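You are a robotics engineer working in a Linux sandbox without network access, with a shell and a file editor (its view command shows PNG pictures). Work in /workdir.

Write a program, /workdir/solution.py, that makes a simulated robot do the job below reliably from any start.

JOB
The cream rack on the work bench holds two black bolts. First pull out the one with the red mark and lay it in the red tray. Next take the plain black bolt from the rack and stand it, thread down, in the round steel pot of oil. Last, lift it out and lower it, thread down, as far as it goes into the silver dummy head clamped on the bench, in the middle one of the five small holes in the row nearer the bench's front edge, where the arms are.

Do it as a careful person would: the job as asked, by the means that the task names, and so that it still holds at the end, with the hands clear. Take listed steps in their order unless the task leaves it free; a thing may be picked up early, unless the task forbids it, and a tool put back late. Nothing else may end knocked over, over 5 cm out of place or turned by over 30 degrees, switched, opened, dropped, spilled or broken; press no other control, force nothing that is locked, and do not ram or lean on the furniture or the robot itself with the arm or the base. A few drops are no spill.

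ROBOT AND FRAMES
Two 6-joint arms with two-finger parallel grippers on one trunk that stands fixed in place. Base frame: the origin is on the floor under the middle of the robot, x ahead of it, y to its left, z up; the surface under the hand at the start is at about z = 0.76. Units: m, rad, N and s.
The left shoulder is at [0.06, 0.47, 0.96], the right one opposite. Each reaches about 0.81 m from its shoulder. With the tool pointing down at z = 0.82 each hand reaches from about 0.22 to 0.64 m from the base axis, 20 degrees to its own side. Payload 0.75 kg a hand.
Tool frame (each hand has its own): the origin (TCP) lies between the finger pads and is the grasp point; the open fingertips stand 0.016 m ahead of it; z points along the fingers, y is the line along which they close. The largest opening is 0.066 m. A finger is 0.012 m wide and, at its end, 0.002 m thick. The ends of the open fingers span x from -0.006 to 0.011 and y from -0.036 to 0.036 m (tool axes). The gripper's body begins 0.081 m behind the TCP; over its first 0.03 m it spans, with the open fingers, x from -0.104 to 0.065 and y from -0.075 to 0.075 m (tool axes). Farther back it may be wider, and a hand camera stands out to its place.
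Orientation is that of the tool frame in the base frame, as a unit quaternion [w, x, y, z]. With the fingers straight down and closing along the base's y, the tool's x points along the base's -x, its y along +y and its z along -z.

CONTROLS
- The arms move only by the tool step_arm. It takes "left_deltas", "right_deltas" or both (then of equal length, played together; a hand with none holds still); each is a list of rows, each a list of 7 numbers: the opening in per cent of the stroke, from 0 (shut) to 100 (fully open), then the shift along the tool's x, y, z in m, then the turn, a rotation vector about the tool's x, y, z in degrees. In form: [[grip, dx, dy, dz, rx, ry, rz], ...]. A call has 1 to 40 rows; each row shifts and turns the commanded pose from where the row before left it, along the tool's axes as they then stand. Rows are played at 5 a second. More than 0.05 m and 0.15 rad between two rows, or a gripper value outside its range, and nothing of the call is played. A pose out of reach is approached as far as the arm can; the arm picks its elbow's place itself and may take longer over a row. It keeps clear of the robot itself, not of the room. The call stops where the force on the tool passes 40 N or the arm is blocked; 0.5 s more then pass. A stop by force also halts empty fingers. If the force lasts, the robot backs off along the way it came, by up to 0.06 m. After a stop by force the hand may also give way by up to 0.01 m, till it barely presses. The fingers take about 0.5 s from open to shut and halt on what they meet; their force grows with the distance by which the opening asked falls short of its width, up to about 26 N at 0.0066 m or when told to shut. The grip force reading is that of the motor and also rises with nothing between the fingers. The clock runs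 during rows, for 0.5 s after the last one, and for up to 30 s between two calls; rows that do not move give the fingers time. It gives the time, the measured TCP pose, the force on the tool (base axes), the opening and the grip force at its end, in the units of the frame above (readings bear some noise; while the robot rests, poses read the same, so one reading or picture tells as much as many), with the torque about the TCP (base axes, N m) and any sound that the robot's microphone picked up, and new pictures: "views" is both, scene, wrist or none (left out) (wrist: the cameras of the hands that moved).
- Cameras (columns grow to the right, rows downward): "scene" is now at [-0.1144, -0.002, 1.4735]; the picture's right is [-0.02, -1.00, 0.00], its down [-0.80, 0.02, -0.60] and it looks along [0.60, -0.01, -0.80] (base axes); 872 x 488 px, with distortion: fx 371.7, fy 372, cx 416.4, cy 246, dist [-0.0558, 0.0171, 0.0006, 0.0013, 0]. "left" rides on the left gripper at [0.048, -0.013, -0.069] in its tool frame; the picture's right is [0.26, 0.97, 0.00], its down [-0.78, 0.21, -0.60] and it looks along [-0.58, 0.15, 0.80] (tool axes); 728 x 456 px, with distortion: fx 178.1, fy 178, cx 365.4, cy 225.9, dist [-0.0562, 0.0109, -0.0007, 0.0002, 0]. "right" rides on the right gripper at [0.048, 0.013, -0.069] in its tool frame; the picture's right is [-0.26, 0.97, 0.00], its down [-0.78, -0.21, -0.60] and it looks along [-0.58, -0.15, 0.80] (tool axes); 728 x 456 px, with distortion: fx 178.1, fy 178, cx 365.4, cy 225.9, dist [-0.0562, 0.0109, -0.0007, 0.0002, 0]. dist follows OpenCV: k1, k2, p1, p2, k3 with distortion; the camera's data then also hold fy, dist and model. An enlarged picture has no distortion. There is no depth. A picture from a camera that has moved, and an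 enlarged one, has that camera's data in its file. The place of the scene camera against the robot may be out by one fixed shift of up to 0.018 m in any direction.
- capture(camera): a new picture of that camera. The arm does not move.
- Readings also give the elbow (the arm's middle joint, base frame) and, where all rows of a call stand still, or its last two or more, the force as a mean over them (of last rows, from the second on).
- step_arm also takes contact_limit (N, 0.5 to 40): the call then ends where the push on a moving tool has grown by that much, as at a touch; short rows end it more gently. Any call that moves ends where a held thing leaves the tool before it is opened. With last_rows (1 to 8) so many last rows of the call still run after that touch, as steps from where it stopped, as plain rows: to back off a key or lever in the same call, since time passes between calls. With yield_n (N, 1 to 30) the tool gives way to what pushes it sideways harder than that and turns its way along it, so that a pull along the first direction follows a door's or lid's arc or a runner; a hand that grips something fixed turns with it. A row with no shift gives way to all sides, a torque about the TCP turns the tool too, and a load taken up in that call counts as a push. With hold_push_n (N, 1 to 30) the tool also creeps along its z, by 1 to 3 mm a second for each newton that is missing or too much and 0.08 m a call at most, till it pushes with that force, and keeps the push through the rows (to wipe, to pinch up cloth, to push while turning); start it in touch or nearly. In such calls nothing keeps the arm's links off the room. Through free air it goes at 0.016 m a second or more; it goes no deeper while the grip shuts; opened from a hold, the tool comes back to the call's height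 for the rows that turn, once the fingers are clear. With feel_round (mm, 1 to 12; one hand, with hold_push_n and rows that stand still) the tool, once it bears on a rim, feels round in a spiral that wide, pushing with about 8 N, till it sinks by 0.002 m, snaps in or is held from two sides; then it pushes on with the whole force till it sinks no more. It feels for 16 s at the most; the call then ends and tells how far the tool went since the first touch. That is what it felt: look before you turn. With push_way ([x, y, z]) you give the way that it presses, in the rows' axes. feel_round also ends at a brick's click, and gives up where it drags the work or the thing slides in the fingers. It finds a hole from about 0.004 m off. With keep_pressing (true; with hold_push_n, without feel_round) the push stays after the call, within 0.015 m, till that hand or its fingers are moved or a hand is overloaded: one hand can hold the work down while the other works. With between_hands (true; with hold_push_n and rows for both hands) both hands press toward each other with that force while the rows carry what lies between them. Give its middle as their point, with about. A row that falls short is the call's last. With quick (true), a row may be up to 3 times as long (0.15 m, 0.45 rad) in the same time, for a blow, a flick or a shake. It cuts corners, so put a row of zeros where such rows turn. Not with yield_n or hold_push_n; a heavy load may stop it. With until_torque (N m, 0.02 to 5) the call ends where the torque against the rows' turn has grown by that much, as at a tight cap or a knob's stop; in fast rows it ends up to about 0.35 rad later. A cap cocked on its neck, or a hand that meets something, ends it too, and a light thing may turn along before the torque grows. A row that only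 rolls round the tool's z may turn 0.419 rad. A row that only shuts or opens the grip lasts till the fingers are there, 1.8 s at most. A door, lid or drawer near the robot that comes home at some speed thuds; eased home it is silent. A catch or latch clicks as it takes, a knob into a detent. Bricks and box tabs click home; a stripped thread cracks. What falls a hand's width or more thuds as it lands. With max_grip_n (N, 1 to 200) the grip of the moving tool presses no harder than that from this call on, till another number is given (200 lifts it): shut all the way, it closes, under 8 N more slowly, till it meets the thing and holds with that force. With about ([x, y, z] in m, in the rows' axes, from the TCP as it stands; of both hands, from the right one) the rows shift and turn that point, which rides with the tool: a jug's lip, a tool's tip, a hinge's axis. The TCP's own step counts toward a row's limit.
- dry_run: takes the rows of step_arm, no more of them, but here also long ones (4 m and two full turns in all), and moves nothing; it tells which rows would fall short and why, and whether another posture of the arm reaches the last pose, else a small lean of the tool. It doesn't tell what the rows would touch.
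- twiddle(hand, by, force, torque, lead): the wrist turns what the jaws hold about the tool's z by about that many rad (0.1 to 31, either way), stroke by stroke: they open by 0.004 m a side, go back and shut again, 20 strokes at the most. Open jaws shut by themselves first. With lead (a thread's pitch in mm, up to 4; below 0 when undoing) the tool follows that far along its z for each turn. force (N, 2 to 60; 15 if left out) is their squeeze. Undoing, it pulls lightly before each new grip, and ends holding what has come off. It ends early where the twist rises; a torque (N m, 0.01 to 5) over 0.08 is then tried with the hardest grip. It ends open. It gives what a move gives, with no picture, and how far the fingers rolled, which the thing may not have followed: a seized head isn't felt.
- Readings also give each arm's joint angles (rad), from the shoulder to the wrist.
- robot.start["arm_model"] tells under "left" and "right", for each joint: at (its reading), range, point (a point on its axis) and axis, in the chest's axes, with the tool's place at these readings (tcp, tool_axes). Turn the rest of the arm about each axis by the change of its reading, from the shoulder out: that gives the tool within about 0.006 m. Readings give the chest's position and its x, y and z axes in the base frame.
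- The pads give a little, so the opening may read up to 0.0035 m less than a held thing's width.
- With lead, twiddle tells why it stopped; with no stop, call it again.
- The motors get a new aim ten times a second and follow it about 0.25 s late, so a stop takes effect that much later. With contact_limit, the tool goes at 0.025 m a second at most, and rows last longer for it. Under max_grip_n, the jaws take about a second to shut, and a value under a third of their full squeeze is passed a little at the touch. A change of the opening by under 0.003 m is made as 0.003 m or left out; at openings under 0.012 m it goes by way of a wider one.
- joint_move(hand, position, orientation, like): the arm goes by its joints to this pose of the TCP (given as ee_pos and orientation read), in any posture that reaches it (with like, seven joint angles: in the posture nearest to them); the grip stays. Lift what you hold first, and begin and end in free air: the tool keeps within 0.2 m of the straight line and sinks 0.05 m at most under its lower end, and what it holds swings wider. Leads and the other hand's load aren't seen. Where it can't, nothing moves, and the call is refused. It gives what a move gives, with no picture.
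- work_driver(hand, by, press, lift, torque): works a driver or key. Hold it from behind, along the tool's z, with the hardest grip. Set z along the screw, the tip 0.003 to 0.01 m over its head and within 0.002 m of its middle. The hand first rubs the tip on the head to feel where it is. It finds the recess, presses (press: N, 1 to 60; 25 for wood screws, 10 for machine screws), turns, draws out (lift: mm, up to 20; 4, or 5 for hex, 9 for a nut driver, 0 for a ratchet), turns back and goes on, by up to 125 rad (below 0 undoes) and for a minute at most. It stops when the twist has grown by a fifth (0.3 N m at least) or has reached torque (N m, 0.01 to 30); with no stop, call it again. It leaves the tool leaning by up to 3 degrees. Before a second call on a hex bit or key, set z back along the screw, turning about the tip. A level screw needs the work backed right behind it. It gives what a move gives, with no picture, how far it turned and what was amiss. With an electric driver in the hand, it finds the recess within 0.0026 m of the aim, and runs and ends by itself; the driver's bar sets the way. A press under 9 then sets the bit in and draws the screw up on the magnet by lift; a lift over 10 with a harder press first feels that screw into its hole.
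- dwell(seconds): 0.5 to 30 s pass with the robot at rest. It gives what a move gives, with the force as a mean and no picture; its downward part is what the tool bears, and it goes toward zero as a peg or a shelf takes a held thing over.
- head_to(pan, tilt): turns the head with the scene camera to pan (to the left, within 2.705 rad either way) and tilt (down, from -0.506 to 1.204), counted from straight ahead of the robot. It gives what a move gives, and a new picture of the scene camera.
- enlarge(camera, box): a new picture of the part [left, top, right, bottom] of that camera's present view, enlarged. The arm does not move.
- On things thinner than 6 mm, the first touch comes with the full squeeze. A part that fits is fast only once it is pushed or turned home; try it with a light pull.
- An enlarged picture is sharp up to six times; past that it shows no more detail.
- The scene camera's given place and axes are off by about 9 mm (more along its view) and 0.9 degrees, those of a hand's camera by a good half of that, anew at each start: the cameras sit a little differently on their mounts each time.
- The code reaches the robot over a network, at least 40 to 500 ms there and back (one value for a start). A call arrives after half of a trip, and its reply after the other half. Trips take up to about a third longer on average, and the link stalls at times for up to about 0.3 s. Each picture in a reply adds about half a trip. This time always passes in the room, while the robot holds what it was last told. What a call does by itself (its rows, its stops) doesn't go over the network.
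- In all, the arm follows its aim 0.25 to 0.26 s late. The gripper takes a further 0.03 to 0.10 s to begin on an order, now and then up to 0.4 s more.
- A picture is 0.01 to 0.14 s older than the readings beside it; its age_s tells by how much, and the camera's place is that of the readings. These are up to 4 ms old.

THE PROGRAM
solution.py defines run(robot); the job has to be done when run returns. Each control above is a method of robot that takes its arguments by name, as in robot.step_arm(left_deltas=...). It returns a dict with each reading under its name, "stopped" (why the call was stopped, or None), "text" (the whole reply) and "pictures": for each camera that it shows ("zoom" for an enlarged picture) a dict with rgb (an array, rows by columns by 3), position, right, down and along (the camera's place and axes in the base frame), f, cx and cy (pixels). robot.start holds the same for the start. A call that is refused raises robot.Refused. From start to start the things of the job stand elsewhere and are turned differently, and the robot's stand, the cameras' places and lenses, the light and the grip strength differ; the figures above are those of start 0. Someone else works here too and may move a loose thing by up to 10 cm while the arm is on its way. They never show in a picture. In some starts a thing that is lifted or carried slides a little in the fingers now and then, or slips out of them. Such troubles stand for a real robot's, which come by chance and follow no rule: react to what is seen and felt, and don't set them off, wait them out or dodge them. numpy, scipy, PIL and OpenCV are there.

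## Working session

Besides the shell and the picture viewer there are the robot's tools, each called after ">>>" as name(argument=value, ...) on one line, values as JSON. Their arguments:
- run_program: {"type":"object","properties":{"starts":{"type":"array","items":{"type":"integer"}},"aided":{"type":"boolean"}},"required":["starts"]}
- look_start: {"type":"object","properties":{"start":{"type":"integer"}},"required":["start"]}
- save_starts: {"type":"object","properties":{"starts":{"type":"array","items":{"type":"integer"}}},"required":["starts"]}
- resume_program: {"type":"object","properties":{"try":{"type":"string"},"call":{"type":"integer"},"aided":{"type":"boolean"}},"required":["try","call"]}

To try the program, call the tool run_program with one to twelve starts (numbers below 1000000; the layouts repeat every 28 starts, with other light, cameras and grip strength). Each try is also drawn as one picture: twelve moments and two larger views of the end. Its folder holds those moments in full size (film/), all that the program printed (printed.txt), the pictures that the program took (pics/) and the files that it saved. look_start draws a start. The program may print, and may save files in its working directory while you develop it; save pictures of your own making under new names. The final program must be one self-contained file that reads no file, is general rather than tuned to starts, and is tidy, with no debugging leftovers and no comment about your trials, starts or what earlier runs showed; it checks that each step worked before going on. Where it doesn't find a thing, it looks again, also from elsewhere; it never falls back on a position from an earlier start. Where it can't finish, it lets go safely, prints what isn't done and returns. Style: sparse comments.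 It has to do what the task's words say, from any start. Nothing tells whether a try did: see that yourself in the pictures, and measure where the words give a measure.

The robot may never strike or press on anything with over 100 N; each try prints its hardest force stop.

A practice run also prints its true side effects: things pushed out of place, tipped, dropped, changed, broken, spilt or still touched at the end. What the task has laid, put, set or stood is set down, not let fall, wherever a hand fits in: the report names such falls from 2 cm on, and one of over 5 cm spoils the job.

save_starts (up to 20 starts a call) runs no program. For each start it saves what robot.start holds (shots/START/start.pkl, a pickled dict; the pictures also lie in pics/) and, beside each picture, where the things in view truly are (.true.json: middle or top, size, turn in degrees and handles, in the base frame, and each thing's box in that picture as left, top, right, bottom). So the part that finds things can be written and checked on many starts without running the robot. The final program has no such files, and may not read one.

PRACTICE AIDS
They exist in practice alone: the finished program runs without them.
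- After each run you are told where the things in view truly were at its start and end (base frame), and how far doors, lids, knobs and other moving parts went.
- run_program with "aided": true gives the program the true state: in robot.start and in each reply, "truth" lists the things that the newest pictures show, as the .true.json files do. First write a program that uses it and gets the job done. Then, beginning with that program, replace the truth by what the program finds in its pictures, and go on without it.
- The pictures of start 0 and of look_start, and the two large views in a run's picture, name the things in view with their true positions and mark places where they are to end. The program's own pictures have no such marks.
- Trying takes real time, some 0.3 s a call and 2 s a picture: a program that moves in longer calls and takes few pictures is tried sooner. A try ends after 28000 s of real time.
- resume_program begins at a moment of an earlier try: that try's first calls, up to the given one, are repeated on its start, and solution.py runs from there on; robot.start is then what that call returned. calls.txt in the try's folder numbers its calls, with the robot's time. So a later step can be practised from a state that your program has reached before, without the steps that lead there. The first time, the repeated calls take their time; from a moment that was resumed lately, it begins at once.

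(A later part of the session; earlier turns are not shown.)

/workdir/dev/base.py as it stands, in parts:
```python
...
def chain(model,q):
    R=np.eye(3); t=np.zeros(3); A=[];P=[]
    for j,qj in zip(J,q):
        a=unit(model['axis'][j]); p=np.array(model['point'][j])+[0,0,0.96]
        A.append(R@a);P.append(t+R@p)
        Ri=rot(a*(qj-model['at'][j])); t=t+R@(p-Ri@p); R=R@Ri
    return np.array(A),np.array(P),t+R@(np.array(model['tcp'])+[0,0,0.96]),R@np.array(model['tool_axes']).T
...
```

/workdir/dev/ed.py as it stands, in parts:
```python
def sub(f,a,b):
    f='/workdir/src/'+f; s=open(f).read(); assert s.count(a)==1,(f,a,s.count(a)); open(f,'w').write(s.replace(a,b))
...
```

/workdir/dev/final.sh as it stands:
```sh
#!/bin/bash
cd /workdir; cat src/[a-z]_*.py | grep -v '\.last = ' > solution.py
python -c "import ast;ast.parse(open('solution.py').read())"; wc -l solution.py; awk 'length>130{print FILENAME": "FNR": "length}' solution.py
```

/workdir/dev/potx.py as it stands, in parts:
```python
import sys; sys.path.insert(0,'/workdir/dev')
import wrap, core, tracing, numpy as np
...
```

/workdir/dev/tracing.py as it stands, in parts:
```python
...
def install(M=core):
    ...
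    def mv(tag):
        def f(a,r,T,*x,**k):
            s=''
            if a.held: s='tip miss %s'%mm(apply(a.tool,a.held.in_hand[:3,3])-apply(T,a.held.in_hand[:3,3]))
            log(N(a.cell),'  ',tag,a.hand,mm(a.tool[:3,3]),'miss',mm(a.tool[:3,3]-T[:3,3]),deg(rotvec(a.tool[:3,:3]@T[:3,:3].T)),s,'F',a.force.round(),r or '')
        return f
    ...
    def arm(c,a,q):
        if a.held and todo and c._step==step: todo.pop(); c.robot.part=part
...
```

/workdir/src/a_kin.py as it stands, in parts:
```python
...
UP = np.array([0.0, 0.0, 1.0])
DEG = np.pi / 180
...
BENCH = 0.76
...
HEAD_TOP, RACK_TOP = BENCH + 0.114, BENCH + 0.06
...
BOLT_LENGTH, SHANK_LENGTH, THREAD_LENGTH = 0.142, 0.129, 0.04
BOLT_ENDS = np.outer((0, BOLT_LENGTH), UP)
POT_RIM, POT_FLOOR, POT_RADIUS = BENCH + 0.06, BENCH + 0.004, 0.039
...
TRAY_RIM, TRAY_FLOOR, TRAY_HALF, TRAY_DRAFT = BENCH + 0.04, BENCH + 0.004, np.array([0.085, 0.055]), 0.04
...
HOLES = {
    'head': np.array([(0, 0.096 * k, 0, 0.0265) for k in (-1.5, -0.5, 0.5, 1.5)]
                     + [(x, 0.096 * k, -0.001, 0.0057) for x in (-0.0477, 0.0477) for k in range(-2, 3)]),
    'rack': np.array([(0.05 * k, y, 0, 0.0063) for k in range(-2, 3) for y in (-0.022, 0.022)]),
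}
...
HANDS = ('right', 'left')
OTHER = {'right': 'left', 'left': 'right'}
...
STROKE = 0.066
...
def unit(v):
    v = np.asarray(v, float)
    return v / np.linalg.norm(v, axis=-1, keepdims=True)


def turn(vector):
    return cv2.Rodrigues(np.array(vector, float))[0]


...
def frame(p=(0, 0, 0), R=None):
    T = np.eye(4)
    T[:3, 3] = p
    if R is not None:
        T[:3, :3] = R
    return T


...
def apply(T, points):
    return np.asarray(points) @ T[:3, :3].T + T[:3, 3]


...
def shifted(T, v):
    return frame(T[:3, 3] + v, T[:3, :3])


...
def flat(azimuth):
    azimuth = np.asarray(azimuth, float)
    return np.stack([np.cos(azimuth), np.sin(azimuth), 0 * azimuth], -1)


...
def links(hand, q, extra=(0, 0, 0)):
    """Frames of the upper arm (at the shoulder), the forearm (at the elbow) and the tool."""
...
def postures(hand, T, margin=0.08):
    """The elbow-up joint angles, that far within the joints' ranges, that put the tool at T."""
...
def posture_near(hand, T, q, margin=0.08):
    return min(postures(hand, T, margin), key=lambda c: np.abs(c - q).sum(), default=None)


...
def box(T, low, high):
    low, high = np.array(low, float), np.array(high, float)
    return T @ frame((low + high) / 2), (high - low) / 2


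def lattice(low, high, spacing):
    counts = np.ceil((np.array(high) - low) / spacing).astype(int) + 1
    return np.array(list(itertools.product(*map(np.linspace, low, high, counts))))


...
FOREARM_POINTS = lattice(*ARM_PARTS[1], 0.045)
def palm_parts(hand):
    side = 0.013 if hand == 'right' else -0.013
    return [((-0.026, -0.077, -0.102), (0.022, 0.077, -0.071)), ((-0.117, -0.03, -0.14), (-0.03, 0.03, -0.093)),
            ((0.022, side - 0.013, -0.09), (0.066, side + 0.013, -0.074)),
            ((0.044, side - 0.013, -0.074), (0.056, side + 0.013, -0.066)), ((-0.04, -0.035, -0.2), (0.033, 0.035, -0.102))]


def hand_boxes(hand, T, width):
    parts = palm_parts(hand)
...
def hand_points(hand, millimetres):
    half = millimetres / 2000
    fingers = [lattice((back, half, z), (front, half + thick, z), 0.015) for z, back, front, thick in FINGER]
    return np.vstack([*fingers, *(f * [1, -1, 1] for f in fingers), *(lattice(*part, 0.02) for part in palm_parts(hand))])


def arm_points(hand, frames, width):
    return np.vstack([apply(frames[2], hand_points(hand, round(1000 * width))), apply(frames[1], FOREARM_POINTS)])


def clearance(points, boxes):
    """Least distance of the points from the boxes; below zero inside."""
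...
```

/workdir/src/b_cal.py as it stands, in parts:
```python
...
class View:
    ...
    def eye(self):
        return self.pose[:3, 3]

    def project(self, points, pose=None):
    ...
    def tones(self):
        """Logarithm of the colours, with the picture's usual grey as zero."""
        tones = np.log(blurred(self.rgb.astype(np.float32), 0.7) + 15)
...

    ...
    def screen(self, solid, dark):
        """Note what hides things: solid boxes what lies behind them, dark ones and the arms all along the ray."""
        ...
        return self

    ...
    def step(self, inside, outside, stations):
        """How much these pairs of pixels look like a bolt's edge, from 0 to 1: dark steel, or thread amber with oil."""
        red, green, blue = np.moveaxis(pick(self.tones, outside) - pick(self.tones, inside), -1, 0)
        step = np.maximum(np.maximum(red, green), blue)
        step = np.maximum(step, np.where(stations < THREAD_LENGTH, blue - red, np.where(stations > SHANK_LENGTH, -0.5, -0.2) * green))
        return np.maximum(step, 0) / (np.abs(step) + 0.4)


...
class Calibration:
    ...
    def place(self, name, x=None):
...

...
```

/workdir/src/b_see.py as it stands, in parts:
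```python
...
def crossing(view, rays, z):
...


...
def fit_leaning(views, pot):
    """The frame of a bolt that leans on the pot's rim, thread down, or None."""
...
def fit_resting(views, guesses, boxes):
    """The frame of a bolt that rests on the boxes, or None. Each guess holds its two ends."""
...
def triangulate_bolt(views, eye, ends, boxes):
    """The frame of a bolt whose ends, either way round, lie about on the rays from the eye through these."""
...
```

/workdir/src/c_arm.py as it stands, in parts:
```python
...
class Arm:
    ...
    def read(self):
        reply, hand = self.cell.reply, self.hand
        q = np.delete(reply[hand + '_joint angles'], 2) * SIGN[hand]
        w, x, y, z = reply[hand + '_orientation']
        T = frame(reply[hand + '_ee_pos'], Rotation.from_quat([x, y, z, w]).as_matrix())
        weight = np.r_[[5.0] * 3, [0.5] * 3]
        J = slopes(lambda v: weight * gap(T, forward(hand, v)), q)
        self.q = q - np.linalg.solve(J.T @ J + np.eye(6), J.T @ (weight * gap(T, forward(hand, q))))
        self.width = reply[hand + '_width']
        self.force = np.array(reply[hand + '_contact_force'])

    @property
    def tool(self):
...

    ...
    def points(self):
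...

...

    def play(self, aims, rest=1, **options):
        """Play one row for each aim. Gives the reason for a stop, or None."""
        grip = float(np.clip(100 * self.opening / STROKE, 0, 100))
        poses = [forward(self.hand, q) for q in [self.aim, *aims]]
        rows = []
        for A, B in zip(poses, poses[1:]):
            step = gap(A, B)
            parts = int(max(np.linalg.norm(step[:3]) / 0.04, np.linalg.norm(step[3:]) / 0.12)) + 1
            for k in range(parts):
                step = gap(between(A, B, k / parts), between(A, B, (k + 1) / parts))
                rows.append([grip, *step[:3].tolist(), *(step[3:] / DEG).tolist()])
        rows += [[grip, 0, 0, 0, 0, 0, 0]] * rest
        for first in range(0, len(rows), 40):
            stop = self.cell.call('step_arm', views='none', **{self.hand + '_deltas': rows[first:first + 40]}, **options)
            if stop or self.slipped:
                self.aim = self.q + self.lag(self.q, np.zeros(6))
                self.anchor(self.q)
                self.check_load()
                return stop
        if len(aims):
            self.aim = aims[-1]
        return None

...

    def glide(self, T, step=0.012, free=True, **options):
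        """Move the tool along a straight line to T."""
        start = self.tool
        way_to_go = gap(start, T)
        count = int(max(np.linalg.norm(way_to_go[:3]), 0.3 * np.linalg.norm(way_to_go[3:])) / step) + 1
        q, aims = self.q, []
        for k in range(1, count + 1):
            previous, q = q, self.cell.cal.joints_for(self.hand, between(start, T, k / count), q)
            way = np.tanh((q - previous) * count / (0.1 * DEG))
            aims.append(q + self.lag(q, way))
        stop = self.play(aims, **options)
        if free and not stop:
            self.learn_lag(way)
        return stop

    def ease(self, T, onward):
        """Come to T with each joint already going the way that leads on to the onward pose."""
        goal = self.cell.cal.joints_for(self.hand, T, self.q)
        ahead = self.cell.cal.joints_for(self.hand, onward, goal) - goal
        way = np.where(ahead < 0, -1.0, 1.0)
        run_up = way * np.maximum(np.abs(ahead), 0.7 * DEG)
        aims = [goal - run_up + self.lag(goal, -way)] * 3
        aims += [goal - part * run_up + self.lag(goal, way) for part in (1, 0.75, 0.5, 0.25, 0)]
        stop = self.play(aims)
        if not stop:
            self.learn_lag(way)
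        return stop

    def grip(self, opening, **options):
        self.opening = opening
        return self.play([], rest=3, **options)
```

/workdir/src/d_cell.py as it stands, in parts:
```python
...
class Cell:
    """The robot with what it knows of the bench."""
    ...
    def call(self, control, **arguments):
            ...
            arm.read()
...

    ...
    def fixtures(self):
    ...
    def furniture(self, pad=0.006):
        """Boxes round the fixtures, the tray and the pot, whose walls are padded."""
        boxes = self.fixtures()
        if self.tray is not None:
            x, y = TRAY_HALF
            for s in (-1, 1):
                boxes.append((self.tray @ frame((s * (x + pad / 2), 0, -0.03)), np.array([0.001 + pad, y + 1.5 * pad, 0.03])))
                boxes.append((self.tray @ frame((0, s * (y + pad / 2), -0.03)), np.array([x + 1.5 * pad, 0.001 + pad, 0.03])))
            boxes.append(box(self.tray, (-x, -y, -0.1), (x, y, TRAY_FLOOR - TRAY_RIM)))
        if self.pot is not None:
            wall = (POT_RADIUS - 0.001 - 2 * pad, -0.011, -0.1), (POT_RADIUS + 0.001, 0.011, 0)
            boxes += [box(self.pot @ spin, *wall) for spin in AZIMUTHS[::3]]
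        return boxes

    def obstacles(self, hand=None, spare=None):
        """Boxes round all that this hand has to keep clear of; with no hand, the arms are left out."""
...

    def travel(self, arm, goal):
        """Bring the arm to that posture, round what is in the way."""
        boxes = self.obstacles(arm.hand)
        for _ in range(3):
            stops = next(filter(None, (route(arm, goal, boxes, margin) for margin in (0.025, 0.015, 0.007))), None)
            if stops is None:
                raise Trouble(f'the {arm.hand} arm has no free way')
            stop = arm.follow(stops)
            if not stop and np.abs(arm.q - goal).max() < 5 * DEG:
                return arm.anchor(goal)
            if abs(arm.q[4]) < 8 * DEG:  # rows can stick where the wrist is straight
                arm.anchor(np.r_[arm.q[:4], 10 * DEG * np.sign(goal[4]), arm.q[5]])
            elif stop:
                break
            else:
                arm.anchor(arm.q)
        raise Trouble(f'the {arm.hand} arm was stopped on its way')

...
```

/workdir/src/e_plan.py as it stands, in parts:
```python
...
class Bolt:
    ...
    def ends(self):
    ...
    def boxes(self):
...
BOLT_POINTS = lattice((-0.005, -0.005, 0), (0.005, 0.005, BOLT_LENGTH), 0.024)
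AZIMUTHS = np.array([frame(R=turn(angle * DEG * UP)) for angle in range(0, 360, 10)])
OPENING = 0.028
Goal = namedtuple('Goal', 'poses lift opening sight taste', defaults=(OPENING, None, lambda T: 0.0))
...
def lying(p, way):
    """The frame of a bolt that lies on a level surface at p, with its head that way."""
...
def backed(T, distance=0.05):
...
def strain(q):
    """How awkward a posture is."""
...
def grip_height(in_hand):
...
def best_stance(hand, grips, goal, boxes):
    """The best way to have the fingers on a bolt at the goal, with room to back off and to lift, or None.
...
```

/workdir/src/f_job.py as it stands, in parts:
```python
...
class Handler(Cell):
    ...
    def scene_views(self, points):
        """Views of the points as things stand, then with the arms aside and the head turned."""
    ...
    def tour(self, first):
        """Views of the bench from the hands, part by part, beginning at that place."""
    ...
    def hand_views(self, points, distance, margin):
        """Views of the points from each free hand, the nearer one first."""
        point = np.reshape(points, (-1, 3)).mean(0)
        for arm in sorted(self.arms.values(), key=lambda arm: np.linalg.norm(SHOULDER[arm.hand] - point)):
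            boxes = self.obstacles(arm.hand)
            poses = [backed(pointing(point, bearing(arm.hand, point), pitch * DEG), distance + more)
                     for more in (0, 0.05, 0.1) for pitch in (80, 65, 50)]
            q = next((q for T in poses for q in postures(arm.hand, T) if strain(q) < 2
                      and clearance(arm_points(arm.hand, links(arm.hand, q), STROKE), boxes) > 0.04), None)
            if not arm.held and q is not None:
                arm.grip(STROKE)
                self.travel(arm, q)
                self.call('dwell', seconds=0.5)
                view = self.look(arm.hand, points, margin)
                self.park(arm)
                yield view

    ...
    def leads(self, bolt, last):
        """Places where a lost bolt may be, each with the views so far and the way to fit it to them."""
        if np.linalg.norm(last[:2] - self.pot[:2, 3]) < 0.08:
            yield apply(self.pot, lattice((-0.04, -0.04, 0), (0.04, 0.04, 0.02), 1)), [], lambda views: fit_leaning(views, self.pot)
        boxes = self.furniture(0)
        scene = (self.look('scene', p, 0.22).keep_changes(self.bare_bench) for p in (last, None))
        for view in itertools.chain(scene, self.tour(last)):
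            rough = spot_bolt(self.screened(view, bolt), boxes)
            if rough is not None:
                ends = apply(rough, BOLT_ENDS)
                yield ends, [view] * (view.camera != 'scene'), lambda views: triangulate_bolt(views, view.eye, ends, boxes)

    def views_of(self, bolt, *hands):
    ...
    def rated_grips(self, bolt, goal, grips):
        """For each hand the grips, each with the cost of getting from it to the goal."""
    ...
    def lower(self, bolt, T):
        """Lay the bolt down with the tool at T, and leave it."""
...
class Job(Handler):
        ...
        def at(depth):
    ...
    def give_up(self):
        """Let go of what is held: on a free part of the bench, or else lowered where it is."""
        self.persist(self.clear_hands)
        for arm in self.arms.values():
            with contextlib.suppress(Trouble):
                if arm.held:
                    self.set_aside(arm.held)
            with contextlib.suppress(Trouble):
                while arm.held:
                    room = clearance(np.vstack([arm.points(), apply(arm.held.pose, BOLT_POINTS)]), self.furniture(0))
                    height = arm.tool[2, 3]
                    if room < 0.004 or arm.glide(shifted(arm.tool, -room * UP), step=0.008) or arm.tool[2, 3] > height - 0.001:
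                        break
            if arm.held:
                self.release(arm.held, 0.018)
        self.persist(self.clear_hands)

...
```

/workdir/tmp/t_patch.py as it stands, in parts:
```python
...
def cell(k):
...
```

```bash
cd /workdir; grep -n '.\{121,\}' src/*.py | cut -c1-220
```

```text
src/a_kin.py:202:            ((0.044, side - 0.013, -0.074), (0.056, side + 0.013, -0.066)), ((-0.04, -0.035, -0.2), (0.033, 0.035, -0.102))]
src/a_kin.py:223:    return np.vstack([*fingers, *(f * [1, -1, 1] for f in fingers), *(lattice(*part, 0.02) for part in palm_parts(hand))])
src/b_cal.py:90:        step = np.maximum(step, np.where(stations < THREAD_LENGTH, blue - red, np.where(stations > SHANK_LENGTH, -0.5, -0.2) * green))
src/b_cal.py:231:        return np.vstack([np.c_[apply(self.place(name, x), holes[:, :3]), holes[:, 3]] for name, holes in HOLES.items()])
src/b_see.py:47:        return np.min([(np.abs((crossing(view, rays, z) - v[:2]) @ spin) - TRAY_HALF + TRAY_DRAFT * (TRAY_RIM - z)).max(1)
src/b_see.py:88:    evidence = ((steel * (0.4 * np.maximum(*sides) + 0.6 * np.minimum(*sides)) - 0.7 * np.maximum(blank, 0.5 - steel)) * seen).sum(1)
src/b_see.py:94:        inside, outside = (view.project(point + (radius * cosine + d) * stretch)[:, None] for d in (-1.5 * slack, 1.5 * slack))
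src/b_see.py:132:        return apply(prior, d[:, :3] + lever * (UP - axes)), axes @ prior[:3, :3].T, np.log1p((d / spread) ** 2 / 3).sum(1)
src/b_see.py:160:    tips = (POT_RADIUS - 0.005) * flat(random.uniform(0, 2 * np.pi, count)) * np.minimum(random.uniform(0, 4, (count, 1)), 1)
src/b_see.py:203:    rows, columns = np.nonzero(cv2.morphologyEx(view.tones[..., 0], cv2.MORPH_BLACKHAT, np.ones((width, width))) * view.steel > 0.25)
src/b_see.py:216:    return fit_resting([view], np.where(random.uniform(size=(count, 1)) < 0.6, np.c_[lower, upper], np.c_[upper, lower]), boxes)
src/b_see.py:224:    guesses += random.normal(0, 0.002, guesses.shape) + random.normal(0, 0.01, (len(guesses), 2, 1)) * unit(ends[1] - ends[0])
src/b_see.py:231:    band = apply(pose, 0.0075 * flat(np.linspace(0, 2 * np.pi, 48))[:, None] + np.linspace(0.133, 0.139, 4)[:, None] * UP)
src/c_arm.py:72:            stop = self.cell.call('step_arm', views='none', **{self.hand + '_deltas': rows[first:first + 40]}, **options)
src/d_cell.py:91:                boxes.append((self.tray @ frame((s * (x + pad / 2), 0, -0.03)), np.array([0.001 + pad, y + 1.5 * pad, 0.03])))
src/d_cell.py:92:                boxes.append((self.tray @ frame((0, s * (y + pad / 2), -0.03)), np.array([x + 1.5 * pad, 0.001 + pad, 0.03])))
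src/d_cell.py:141:            if q is not None and clearance(arm_points(arm.hand, links(arm.hand, q), STROKE), self.obstacles(arm.hand)) > 0.035:
src/e_plan.py:85:        way = [q] + [posture_near(hand, end, q) for end in (backed(T), shifted(T, goal.lift / 2), shifted(T, goal.lift))]
src/f_job.py:8:        (0, 0.064, 30, 0.003), (0, 0.08, 30, 0.002), (0, 0.095, 35, 0.002), (0.5, 0.103, 35, 0.002), (1, 0.108, 35, 0.004),
src/f_job.py:83:            yield apply(self.pot, lattice((-0.04, -0.04, 0), (0.04, 0.04, 0.02), 1)), [], lambda views: fit_leaning(views, self.pot)
src/f_job.py:90:                yield ends, [view] * (view.camera != 'scene'), lambda views: triangulate_bolt(views, view.eye, ends, boxes)
src/f_job.py:125:            onward = [s.cost for s in direct[OTHER[hand]] if s and abs(grip_height(s.in_hand) - grip_height(grip)) > 0.042]
src/f_job.py:135:        return (UP + 0.5 * axis[2] * axis * [1, 1, 0]) * max((HEAD_TOP if on_head else RACK_TOP) + 0.028 - lower[2], 0.03)
src/f_job.py:184:        """Take a resting bolt: well within the fingers if there is room, else by their tips, which may brush its floor."""
src/f_job.py:185:        for grips, opening, brush in ((self.GRIPS, OPENING, 0), (self.TIP_GRIPS, 0.02, 0.002), (self.TIP_GRIPS, 0.017, 0.005)):
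src/f_job.py:188:            stances = [best_stance(hand, rated, source, boxes) for hand, rated in self.rated_grips(bolt, goal, grips).items()]
src/f_job.py:207:            offer = best_stance(giver.hand, [(0, bolt.in_hand)], Goal(place, 0 * UP, taste=lambda T: -30 * unit(T[:3, 2] * [1, 1, 0]) @ across), boxes)
src/f_job.py:225:        spots = [lying(p, flat(way * DEG)) for p in lattice((0.29, -0.35, BENCH), (0.37, 0.35, BENCH), 0.1) for way in range(0, 360, 60)]
src/f_job.py:329:        for view in itertools.chain(near, self.scene_views(lattice((0.2, -0.4, BENCH), (0.55, 0.45, BENCH), 1)), self.tour(place)):
src/f_job.py:330:            found = finder(view.screen(self.fixtures(), [part for bolt in self.bolts.values() for part in bolt.boxes()]))
src/f_job.py:429:        room = clearance(arm_points(arm.hand, (None, np.eye(4), at(0.08)), OPENING)[:-len(FOREARM_POINTS)], self.fixtures())
src/f_job.py:479:                    if room < 0.004 or arm.glide(shifted(arm.tool, -room * UP), step=0.008) or arm.tool[2, 3] > height - 0.001:
```

```bash
cd /workdir; cp -r src tmp/src_before_tidy; cd dev; cat > /tmp/e.py <<'E'
import sys; sys.path.insert(0,'/workdir/dev')
from ed import *
sub('a_kin.py',"""    return [((-0.026, -0.077, -0.102), (0.022, 0.077, -0.071)), ((-0.117, -0.03, -0.14), (-0.03, 0.03, -0.093)),
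            ((0.022, side - 0.013, -0.09), (0.066, side + 0.013, -0.074)),
            ((0.044, side - 0.013, -0.074), (0.056, side + 0.013, -0.066)), ((-0.04, -0.035, -0.2), (0.033, 0.035, -0.102))]
""","""    return [((-0.026, -0.077, -0.102), (0.022, 0.077, -0.071)),
            ((-0.117, -0.03, -0.14), (-0.03, 0.03, -0.093)),
            ((0.022, side - 0.013, -0.09), (0.066, side + 0.013, -0.074)),
            ((0.044, side - 0.013, -0.074), (0.056, side + 0.013, -0.066)),
            ((-0.04, -0.035, -0.2), (0.033, 0.035, -0.102))]
""")
sub('a_kin.py',"""    return np.vstack([*fingers, *(f * [1, -1, 1] for f in fingers), *(lattice(*part, 0.02) for part in palm_parts(hand))])
""","""    palm = [lattice(*part, 0.02) for part in palm_parts(hand)]
    return np.vstack([*fingers, *(f * [1, -1, 1] for f in fingers), *palm])
""")
sub('b_cal.py',"""        step = np.maximum(np.maximum(red, green), blue)
        step = np.maximum(step, np.where(stations < THREAD_LENGTH, blue - red, np.where(stations > SHANK_LENGTH, -0.5, -0.2) * green))
""","""        glint = np.where(stations > SHANK_LENGTH, -0.5, -0.2) * green
        step = np.maximum(np.maximum(red, green), blue)
        step = np.maximum(step, np.where(stations < THREAD_LENGTH, blue - red, glint))
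""")
sub('b_cal.py',"""        return np.vstack([np.c_[apply(self.place(name, x), holes[:, :3]), holes[:, 3]] for name, holes in HOLES.items()])
""","""        return np.vstack([np.c_[apply(self.place(name, x), holes[:, :3]), holes[:, 3]]
                          for name, holes in HOLES.items()])
""")
sub('b_see.py',"""        return np.min([(np.abs((crossing(view, rays, z) - v[:2]) @ spin) - TRAY_HALF + TRAY_DRAFT * (TRAY_RIM - z)).max(1)
                       for z in np.linspace(BENCH, TRAY_RIM, 6)], axis=0)
""","""        levels = [np.abs((crossing(view, rays, z) - v[:2]) @ spin) - TRAY_HALF + TRAY_DRAFT * (TRAY_RIM - z)
                  for z in np.linspace(BENCH, TRAY_RIM, 6)]
        return np.max(levels, axis=2).min(0)
""")
sub('b_see.py',"""    evidence = ((steel * (0.4 * np.maximum(*sides) + 0.6 * np.minimum(*sides)) - 0.7 * np.maximum(blank, 0.5 - steel)) * seen).sum(1)
""","""    edges = 0.4 * np.maximum(*sides) + 0.6 * np.minimum(*sides)
    evidence = ((steel * edges - 0.7 * np.maximum(blank, 0.5 - steel)) * seen).sum(1)
""")
sub('b_see.py',"""        inside, outside = (view.project(point + (radius * cosine + d) * stretch)[:, None] for d in (-1.5 * slack, 1.5 * slack))
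""","""        inside, outside = (view.project(point + (radius * cosine + k * slack) * stretch)[:, None] for k in (-1.5, 1.5))
""")
sub('b_see.py',"""        return apply(prior, d[:, :3] + lever * (UP - axes)), axes @ prior[:3, :3].T, np.log1p((d / spread) ** 2 / 3).sum(1)
""","""        odds = np.log1p((d / spread) ** 2 / 3).sum(1)
        return apply(prior, d[:, :3] + lever * (UP - axes)), axes @ prior[:3, :3].T, odds
""")
sub('b_see.py',"""    tips = (POT_RADIUS - 0.005) * flat(random.uniform(0, 2 * np.pi, count)) * np.minimum(random.uniform(0, 4, (count, 1)), 1)
""","""    tips = (POT_RADIUS - 0.005) * flat(random.uniform(0, 2 * np.pi, count))
    tips *= np.minimum(random.uniform(0, 4, (count, 1)), 1)
""")
sub('b_see.py',"""    rows, columns = np.nonzero(cv2.morphologyEx(view.tones[..., 0], cv2.MORPH_BLACKHAT, np.ones((width, width))) * view.steel > 0.25)
""","""    darkness = cv2.morphologyEx(view.tones[..., 0], cv2.MORPH_BLACKHAT, np.ones((width, width)))
    rows, columns = np.nonzero(darkness * view.steel > 0.25)
""")
sub('b_see.py',"""    return fit_resting([view], np.where(random.uniform(size=(count, 1)) < 0.6, np.c_[lower, upper], np.c_[upper, lower]), boxes)
""","""    guesses = np.where(random.uniform(size=(count, 1)) < 0.6, np.c_[lower, upper], np.c_[upper, lower])
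    return fit_resting([view], guesses, boxes)
""")
sub('b_see.py',"""    guesses += random.normal(0, 0.002, guesses.shape) + random.normal(0, 0.01, (len(guesses), 2, 1)) * unit(ends[1] - ends[0])
""","""    guesses += random.normal(0, 0.002, guesses.shape)
    guesses += random.normal(0, 0.01, (len(guesses), 2, 1)) * unit(ends[1] - ends[0])
""")
sub('b_see.py',"""    band = apply(pose, 0.0075 * flat(np.linspace(0, 2 * np.pi, 48))[:, None] + np.linspace(0.133, 0.139, 4)[:, None] * UP)
""","""    ring = 0.0075 * flat(np.linspace(0, 2 * np.pi, 48))
    band = apply(pose, ring[:, None] + np.linspace(0.133, 0.139, 4)[:, None] * UP)
""")
sub('c_arm.py',"""            stop = self.cell.call('step_arm', views='none', **{self.hand + '_deltas': rows[first:first + 40]}, **options)
""","""            stop = self.cell.call('step_arm', views='none', **{self.hand + '_deltas': rows[first:first + 40]})
""")
sub('c_arm.py',"def play(self, aims, rest=1, **options):","def play(self, aims, rest=1):")
sub('c_arm.py',"def glide(self, T, step=0.012, free=True, **options):","def glide(self, T, step=0.012, free=True):")
sub('c_arm.py',"        stop = self.play(aims, **options)\n","        stop = self.play(aims)\n")
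sub('c_arm.py',"def grip(self, opening, **options):","def grip(self, opening):")
sub('c_arm.py',"self.play([], rest=3, **options)","self.play([], rest=3)")
sub('c_arm.py',"        self.force = np.array(reply[hand + '_contact_force'])\n","")
sub('d_cell.py',"""            for s in (-1, 1):
                boxes.append((self.tray @ frame((s * (x + pad / 2), 0, -0.03)), np.array([0.001 + pad, y + 1.5 * pad, 0.03])))
                boxes.append((self.tray @ frame((0, s * (y + pad / 2), -0.03)), np.array([x + 1.5 * pad, 0.001 + pad, 0.03])))
""","""            for spin, (a, b) in zip(AZIMUTHS[::9], ((x, y), (y, x)) * 2):
                wall = (a - pad / 2 - 0.001, -b - 1.5 * pad, -0.06), (a + 1.5 * pad + 0.001, b + 1.5 * pad, 0)
                boxes.append(box(self.tray @ spin, *wall))
""")
sub('d_cell.py',"""            if q is not None and clearance(arm_points(arm.hand, links(arm.hand, q), STROKE), self.obstacles(arm.hand)) > 0.035:
""","""            if q is not None and self.room(arm.hand, q) > 0.035:
""")
sub('d_cell.py',"""    def travel(self, arm, goal):""","""    def room(self, hand, q):
        return clearance(arm_points(hand, links(hand, q), STROKE), self.obstacles(hand))

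    def travel(self, arm, goal):""")
sub('f_job.py',"""            boxes = self.obstacles(arm.hand)
            poses = [backed(""","""            poses = [backed(""")
sub('f_job.py',"""            q = next((q for T in poses for q in postures(arm.hand, T) if strain(q) < 2
                      and clearance(arm_points(arm.hand, links(arm.hand, q), STROKE), boxes) > 0.04), None)
""","""            q = next((q for T in poses for q in postures(arm.hand, T)
                      if strain(q) < 2 and self.room(arm.hand, q) > 0.04), None)
""")
sub('e_plan.py',"""        way = [q] + [posture_near(hand, end, q) for end in (backed(T), shifted(T, goal.lift / 2), shifted(T, goal.lift))]
""","""        ends = backed(T), shifted(T, goal.lift / 2), shifted(T, goal.lift)
        way = [q] + [posture_near(hand, end, q) for end in ends]
""")
sub('f_job.py',"""        (0, 0.064, 30, 0.003), (0, 0.08, 30, 0.002), (0, 0.095, 35, 0.002), (0.5, 0.103, 35, 0.002), (1, 0.108, 35, 0.004),
        (0.5, 0.066,""","""        (0, 0.064, 30, 0.003), (0, 0.08, 30, 0.002), (0, 0.095, 35, 0.002), (0.5, 0.103, 35, 0.002),
        (1, 0.108, 35, 0.004), (0.5, 0.066,""")
sub('f_job.py',"""            yield apply(self.pot, lattice((-0.04, -0.04, 0), (0.04, 0.04, 0.02), 1)), [], lambda views: fit_leaning(views, self.pot)
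""","""            mouth = apply(self.pot, lattice((-0.04, -0.04, 0), (0.04, 0.04, 0.02), 1))
            yield mouth, [], lambda views: fit_leaning(views, self.pot)
""")
sub('f_job.py',"""                ends = apply(rough, BOLT_ENDS)
                yield ends, [view] * (view.camera != 'scene'), lambda views: triangulate_bolt(views, view.eye, ends, boxes)
""","""                ends, so_far = apply(rough, BOLT_ENDS), [] if view.camera == 'scene' else [view]
                yield ends, so_far, lambda views: triangulate_bolt(views, view.eye, ends, boxes)
""")
sub('f_job.py',"""            onward = [s.cost for s in direct[OTHER[hand]] if s and abs(grip_height(s.in_hand) - grip_height(grip)) > 0.042]
""","""            onward = [stance.cost for stance in direct[OTHER[hand]]
                      if stance and abs(grip_height(stance.in_hand) - grip_height(grip)) > 0.042]
""")
sub('f_job.py',"""        return (UP + 0.5 * axis[2] * axis * [1, 1, 0]) * max((HEAD_TOP if on_head else RACK_TOP) + 0.028 - lower[2], 0.03)
""","""        rise = max((HEAD_TOP if on_head else RACK_TOP) + 0.028 - lower[2], 0.03)
        return rise * (UP + 0.5 * axis[2] * axis * [1, 1, 0])
""")
sub('f_job.py',"""        \"\"\"Take a resting bolt: well within the fingers if there is room, else by their tips, which may brush its floor.\"\"\"
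        for grips, opening, brush in ((self.GRIPS, OPENING, 0), (self.TIP_GRIPS, 0.02, 0.002), (self.TIP_GRIPS, 0.017, 0.005)):
""","""        \"\"\"Take a resting bolt: well within the fingers if there is room, else by their tips, brushing its floor.\"\"\"
        manners = (self.GRIPS, OPENING, 0), (self.TIP_GRIPS, 0.02, 0.002), (self.TIP_GRIPS, 0.017, 0.005)
        for grips, opening, brush in manners:
""")
sub('f_job.py',"""            stances = [best_stance(hand, rated, source, boxes) for hand, rated in self.rated_grips(bolt, goal, grips).items()]
""","""            rated = self.rated_grips(bolt, goal, grips)
            stances = [best_stance(hand, rated[hand], source, boxes) for hand in HANDS]
""")
sub('f_job.py',"""            offer = best_stance(giver.hand, [(0, bolt.in_hand)], Goal(place, 0 * UP, taste=lambda T: -30 * unit(T[:3, 2] * [1, 1, 0]) @ across), boxes)
""","""            facing = Goal(place, 0 * UP, taste=lambda T: -30 * unit(T[:3, 2] * [1, 1, 0]) @ across)
            offer = best_stance(giver.hand, [(0, bolt.in_hand)], facing, boxes)
""")
sub('f_job.py',"""        spots = [lying(p, flat(way * DEG)) for p in lattice((0.29, -0.35, BENCH), (0.37, 0.35, BENCH), 0.1) for way in range(0, 360, 60)]
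""","""        places = lattice((0.29, -0.35, BENCH), (0.37, 0.35, BENCH), 0.1)
        spots = [lying(p, flat(way * DEG)) for p in places for way in range(0, 360, 60)]
""")
sub('f_job.py',"""        for view in itertools.chain(near, self.scene_views(lattice((0.2, -0.4, BENCH), (0.55, 0.45, BENCH), 1)), self.tour(place)):
            found = finder(view.screen(self.fixtures(), [part for bolt in self.bolts.values() for part in bolt.boxes()]))
""","""        wide = self.scene_views(lattice((0.2, -0.4, BENCH), (0.55, 0.45, BENCH), 1))
        for view in itertools.chain(near, wide, self.tour(place)):
            bolts = [part for bolt in self.bolts.values() for part in bolt.boxes()]
            found = finder(view.screen(self.fixtures(), bolts))
""")
sub('f_job.py',"""        room = clearance(arm_points(arm.hand, (None, np.eye(4), at(0.08)), OPENING)[:-len(FOREARM_POINTS)], self.fixtures())
""","""        room = clearance(apply(at(0.08), hand_points(arm.hand, round(1000 * OPENING))), self.fixtures())
""")
sub('f_job.py',"""                while arm.held:
                    room = clearance(np.vstack([arm.points(), apply(arm.held.pose, BOLT_POINTS)]), self.furniture(0))
                    height = arm.tool[2, 3]
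                    if room < 0.004 or arm.glide(shifted(arm.tool, -room * UP), step=0.008) or arm.tool[2, 3] > height - 0.001:
                        break
""","""                while arm.held:
                    room = clearance(np.vstack([arm.points(), apply(arm.held.pose, BOLT_POINTS)]), self.furniture(0))
                    height = arm.tool[2, 3]
                    stopped = room < 0.004 or arm.glide(shifted(arm.tool, -room * UP), step=0.008)
                    if stopped or arm.tool[2, 3] > height - 0.001:
                        break
""")
E
python /tmp/e.py; cd ..; sed -i "s/a\.force\.round()/np.round(a.cell.reply[a.hand+'_contact_force'])/" dev/tracing.py; bash dev/final.sh; grep -n '.\{121,\}' solution.py; python - <<'E'
import re,ast
s=open('/workdir/solution.py').read()
t=ast.parse(s)
names=set()
for n in ast.walk(t):
    if isinstance(n,(ast.FunctionDef,ast.ClassDef)): names.add(n.name)
    if isinstance(n,ast.Name) and isinstance(n.ctx,ast.Store): names.add(n.id)
    if isinstance(n,ast.Attribute) and isinstance(n.ctx,ast.Store): names.add(n.attr)
for n in sorted(names):
    if len(re.findall(r'\b%s\b'%re.escape(n),s))<2: print('unused',n)
E
cat > /tmp/t.py <<'E'
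import sys,glob,types,numpy as np
def load(d):
    m=types.ModuleType('m'); exec(''.join(open(f).read() for f in sorted(glob.glob(d+'/[a-z]_*.py'))),m.__dict__); return m
A,B=load('/workdir/tmp/src_before_tidy'),load('/workdir/src')
class C: pass
out=[]
P=np.random.default_rng(0).uniform((0.2,-0.1,0.76),(0.45,0.15,0.83),(300,3))
for M in (A,B):
    c=C(); c.tray=M.frame((0.3,0.04,0.8),M.turn(0.7*M.UP)); c.pot=None; c.fixtures=lambda:[]
    bx=M.Cell.furniture(c)
    out.append([M.clearance(p[None],bx) for p in P])
o=np.minimum(out,0.05); print(np.abs(o[0]-o[1]).max())
E
python /tmp/t.py
```

```text
1795 solution.py
unused run
0.0010000000000000165
```

```bash
cd /workdir; cat >> /tmp/t.py <<'E'
for M in (A,B):
    c=C(); c.tray=M.frame((0,0,0.8)); c.pot=None; c.fixtures=lambda:[]
    for T,h in M.Cell.furniture(c): print(T[:3,3].round(4),np.abs(T[:3,:3]@h).round(4))
i=np.abs(o[0]-o[1]).argmax(); print(P[i],o[:,i])
E
python /tmp/t.py; diff tmp/src_before_tidy/d_cell.py src/d_cell.py
```

```text
0.0010000000000000165
[-0.088  0.     0.77 ] [0.007 0.064 0.03 ]
[ 0.    -0.058  0.77 ] [0.094 0.007 0.03 ]
[0.088 0.    0.77 ] [0.007 0.064 0.03 ]
[0.    0.058 0.77 ] [0.094 0.007 0.03 ]
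[0.    0.    0.732] [0.085 0.055 0.032]
[0.088 0.    0.77 ] [0.007 0.064 0.03 ]
[0.    0.058 0.77 ] [0.094 0.007 0.03 ]
[-0.088  0.     0.77 ] [0.007 0.064 0.03 ]
[-0.    -0.058  0.77 ] [0.094 0.007 0.03 ]
[0.    0.    0.732] [0.085 0.055 0.032]
[0.405448   0.04624567 0.79336119] [-0.00184548 -0.00084548]
90,92c90,92
<             for s in (-1, 1):
<                 boxes.append((self.tray @ frame((s * (x + pad / 2), 0, -0.03)), np.array([0.001 + pad, y + 1.5 * pad, 0.03])))
<                 boxes.append((self.tray @ frame((0, s * (y + pad / 2), -0.03)), np.array([x + 1.5 * pad, 0.001 + pad, 0.03])))
---
>             for spin, (a, b) in zip(AZIMUTHS[::9], ((x, y), (y, x)) * 2):
>                 wall = (a - pad / 2 - 0.001, -b - 1.5 * pad, -0.06), (a + 1.5 * pad + 0.001, b + 1.5 * pad, 0)
>                 boxes.append(box(self.tray @ spin, *wall))
106a107,109
>     def room(self, hand, q):
>         return clearance(arm_points(hand, links(hand, q), STROKE), self.obstacles(hand))
> 
141c144
<             if q is not None and clearance(arm_points(arm.hand, links(arm.hand, q), STROKE), self.obstacles(arm.hand)) > 0.035:
---
>             if q is not None and self.room(arm.hand, q) > 0.035:
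```

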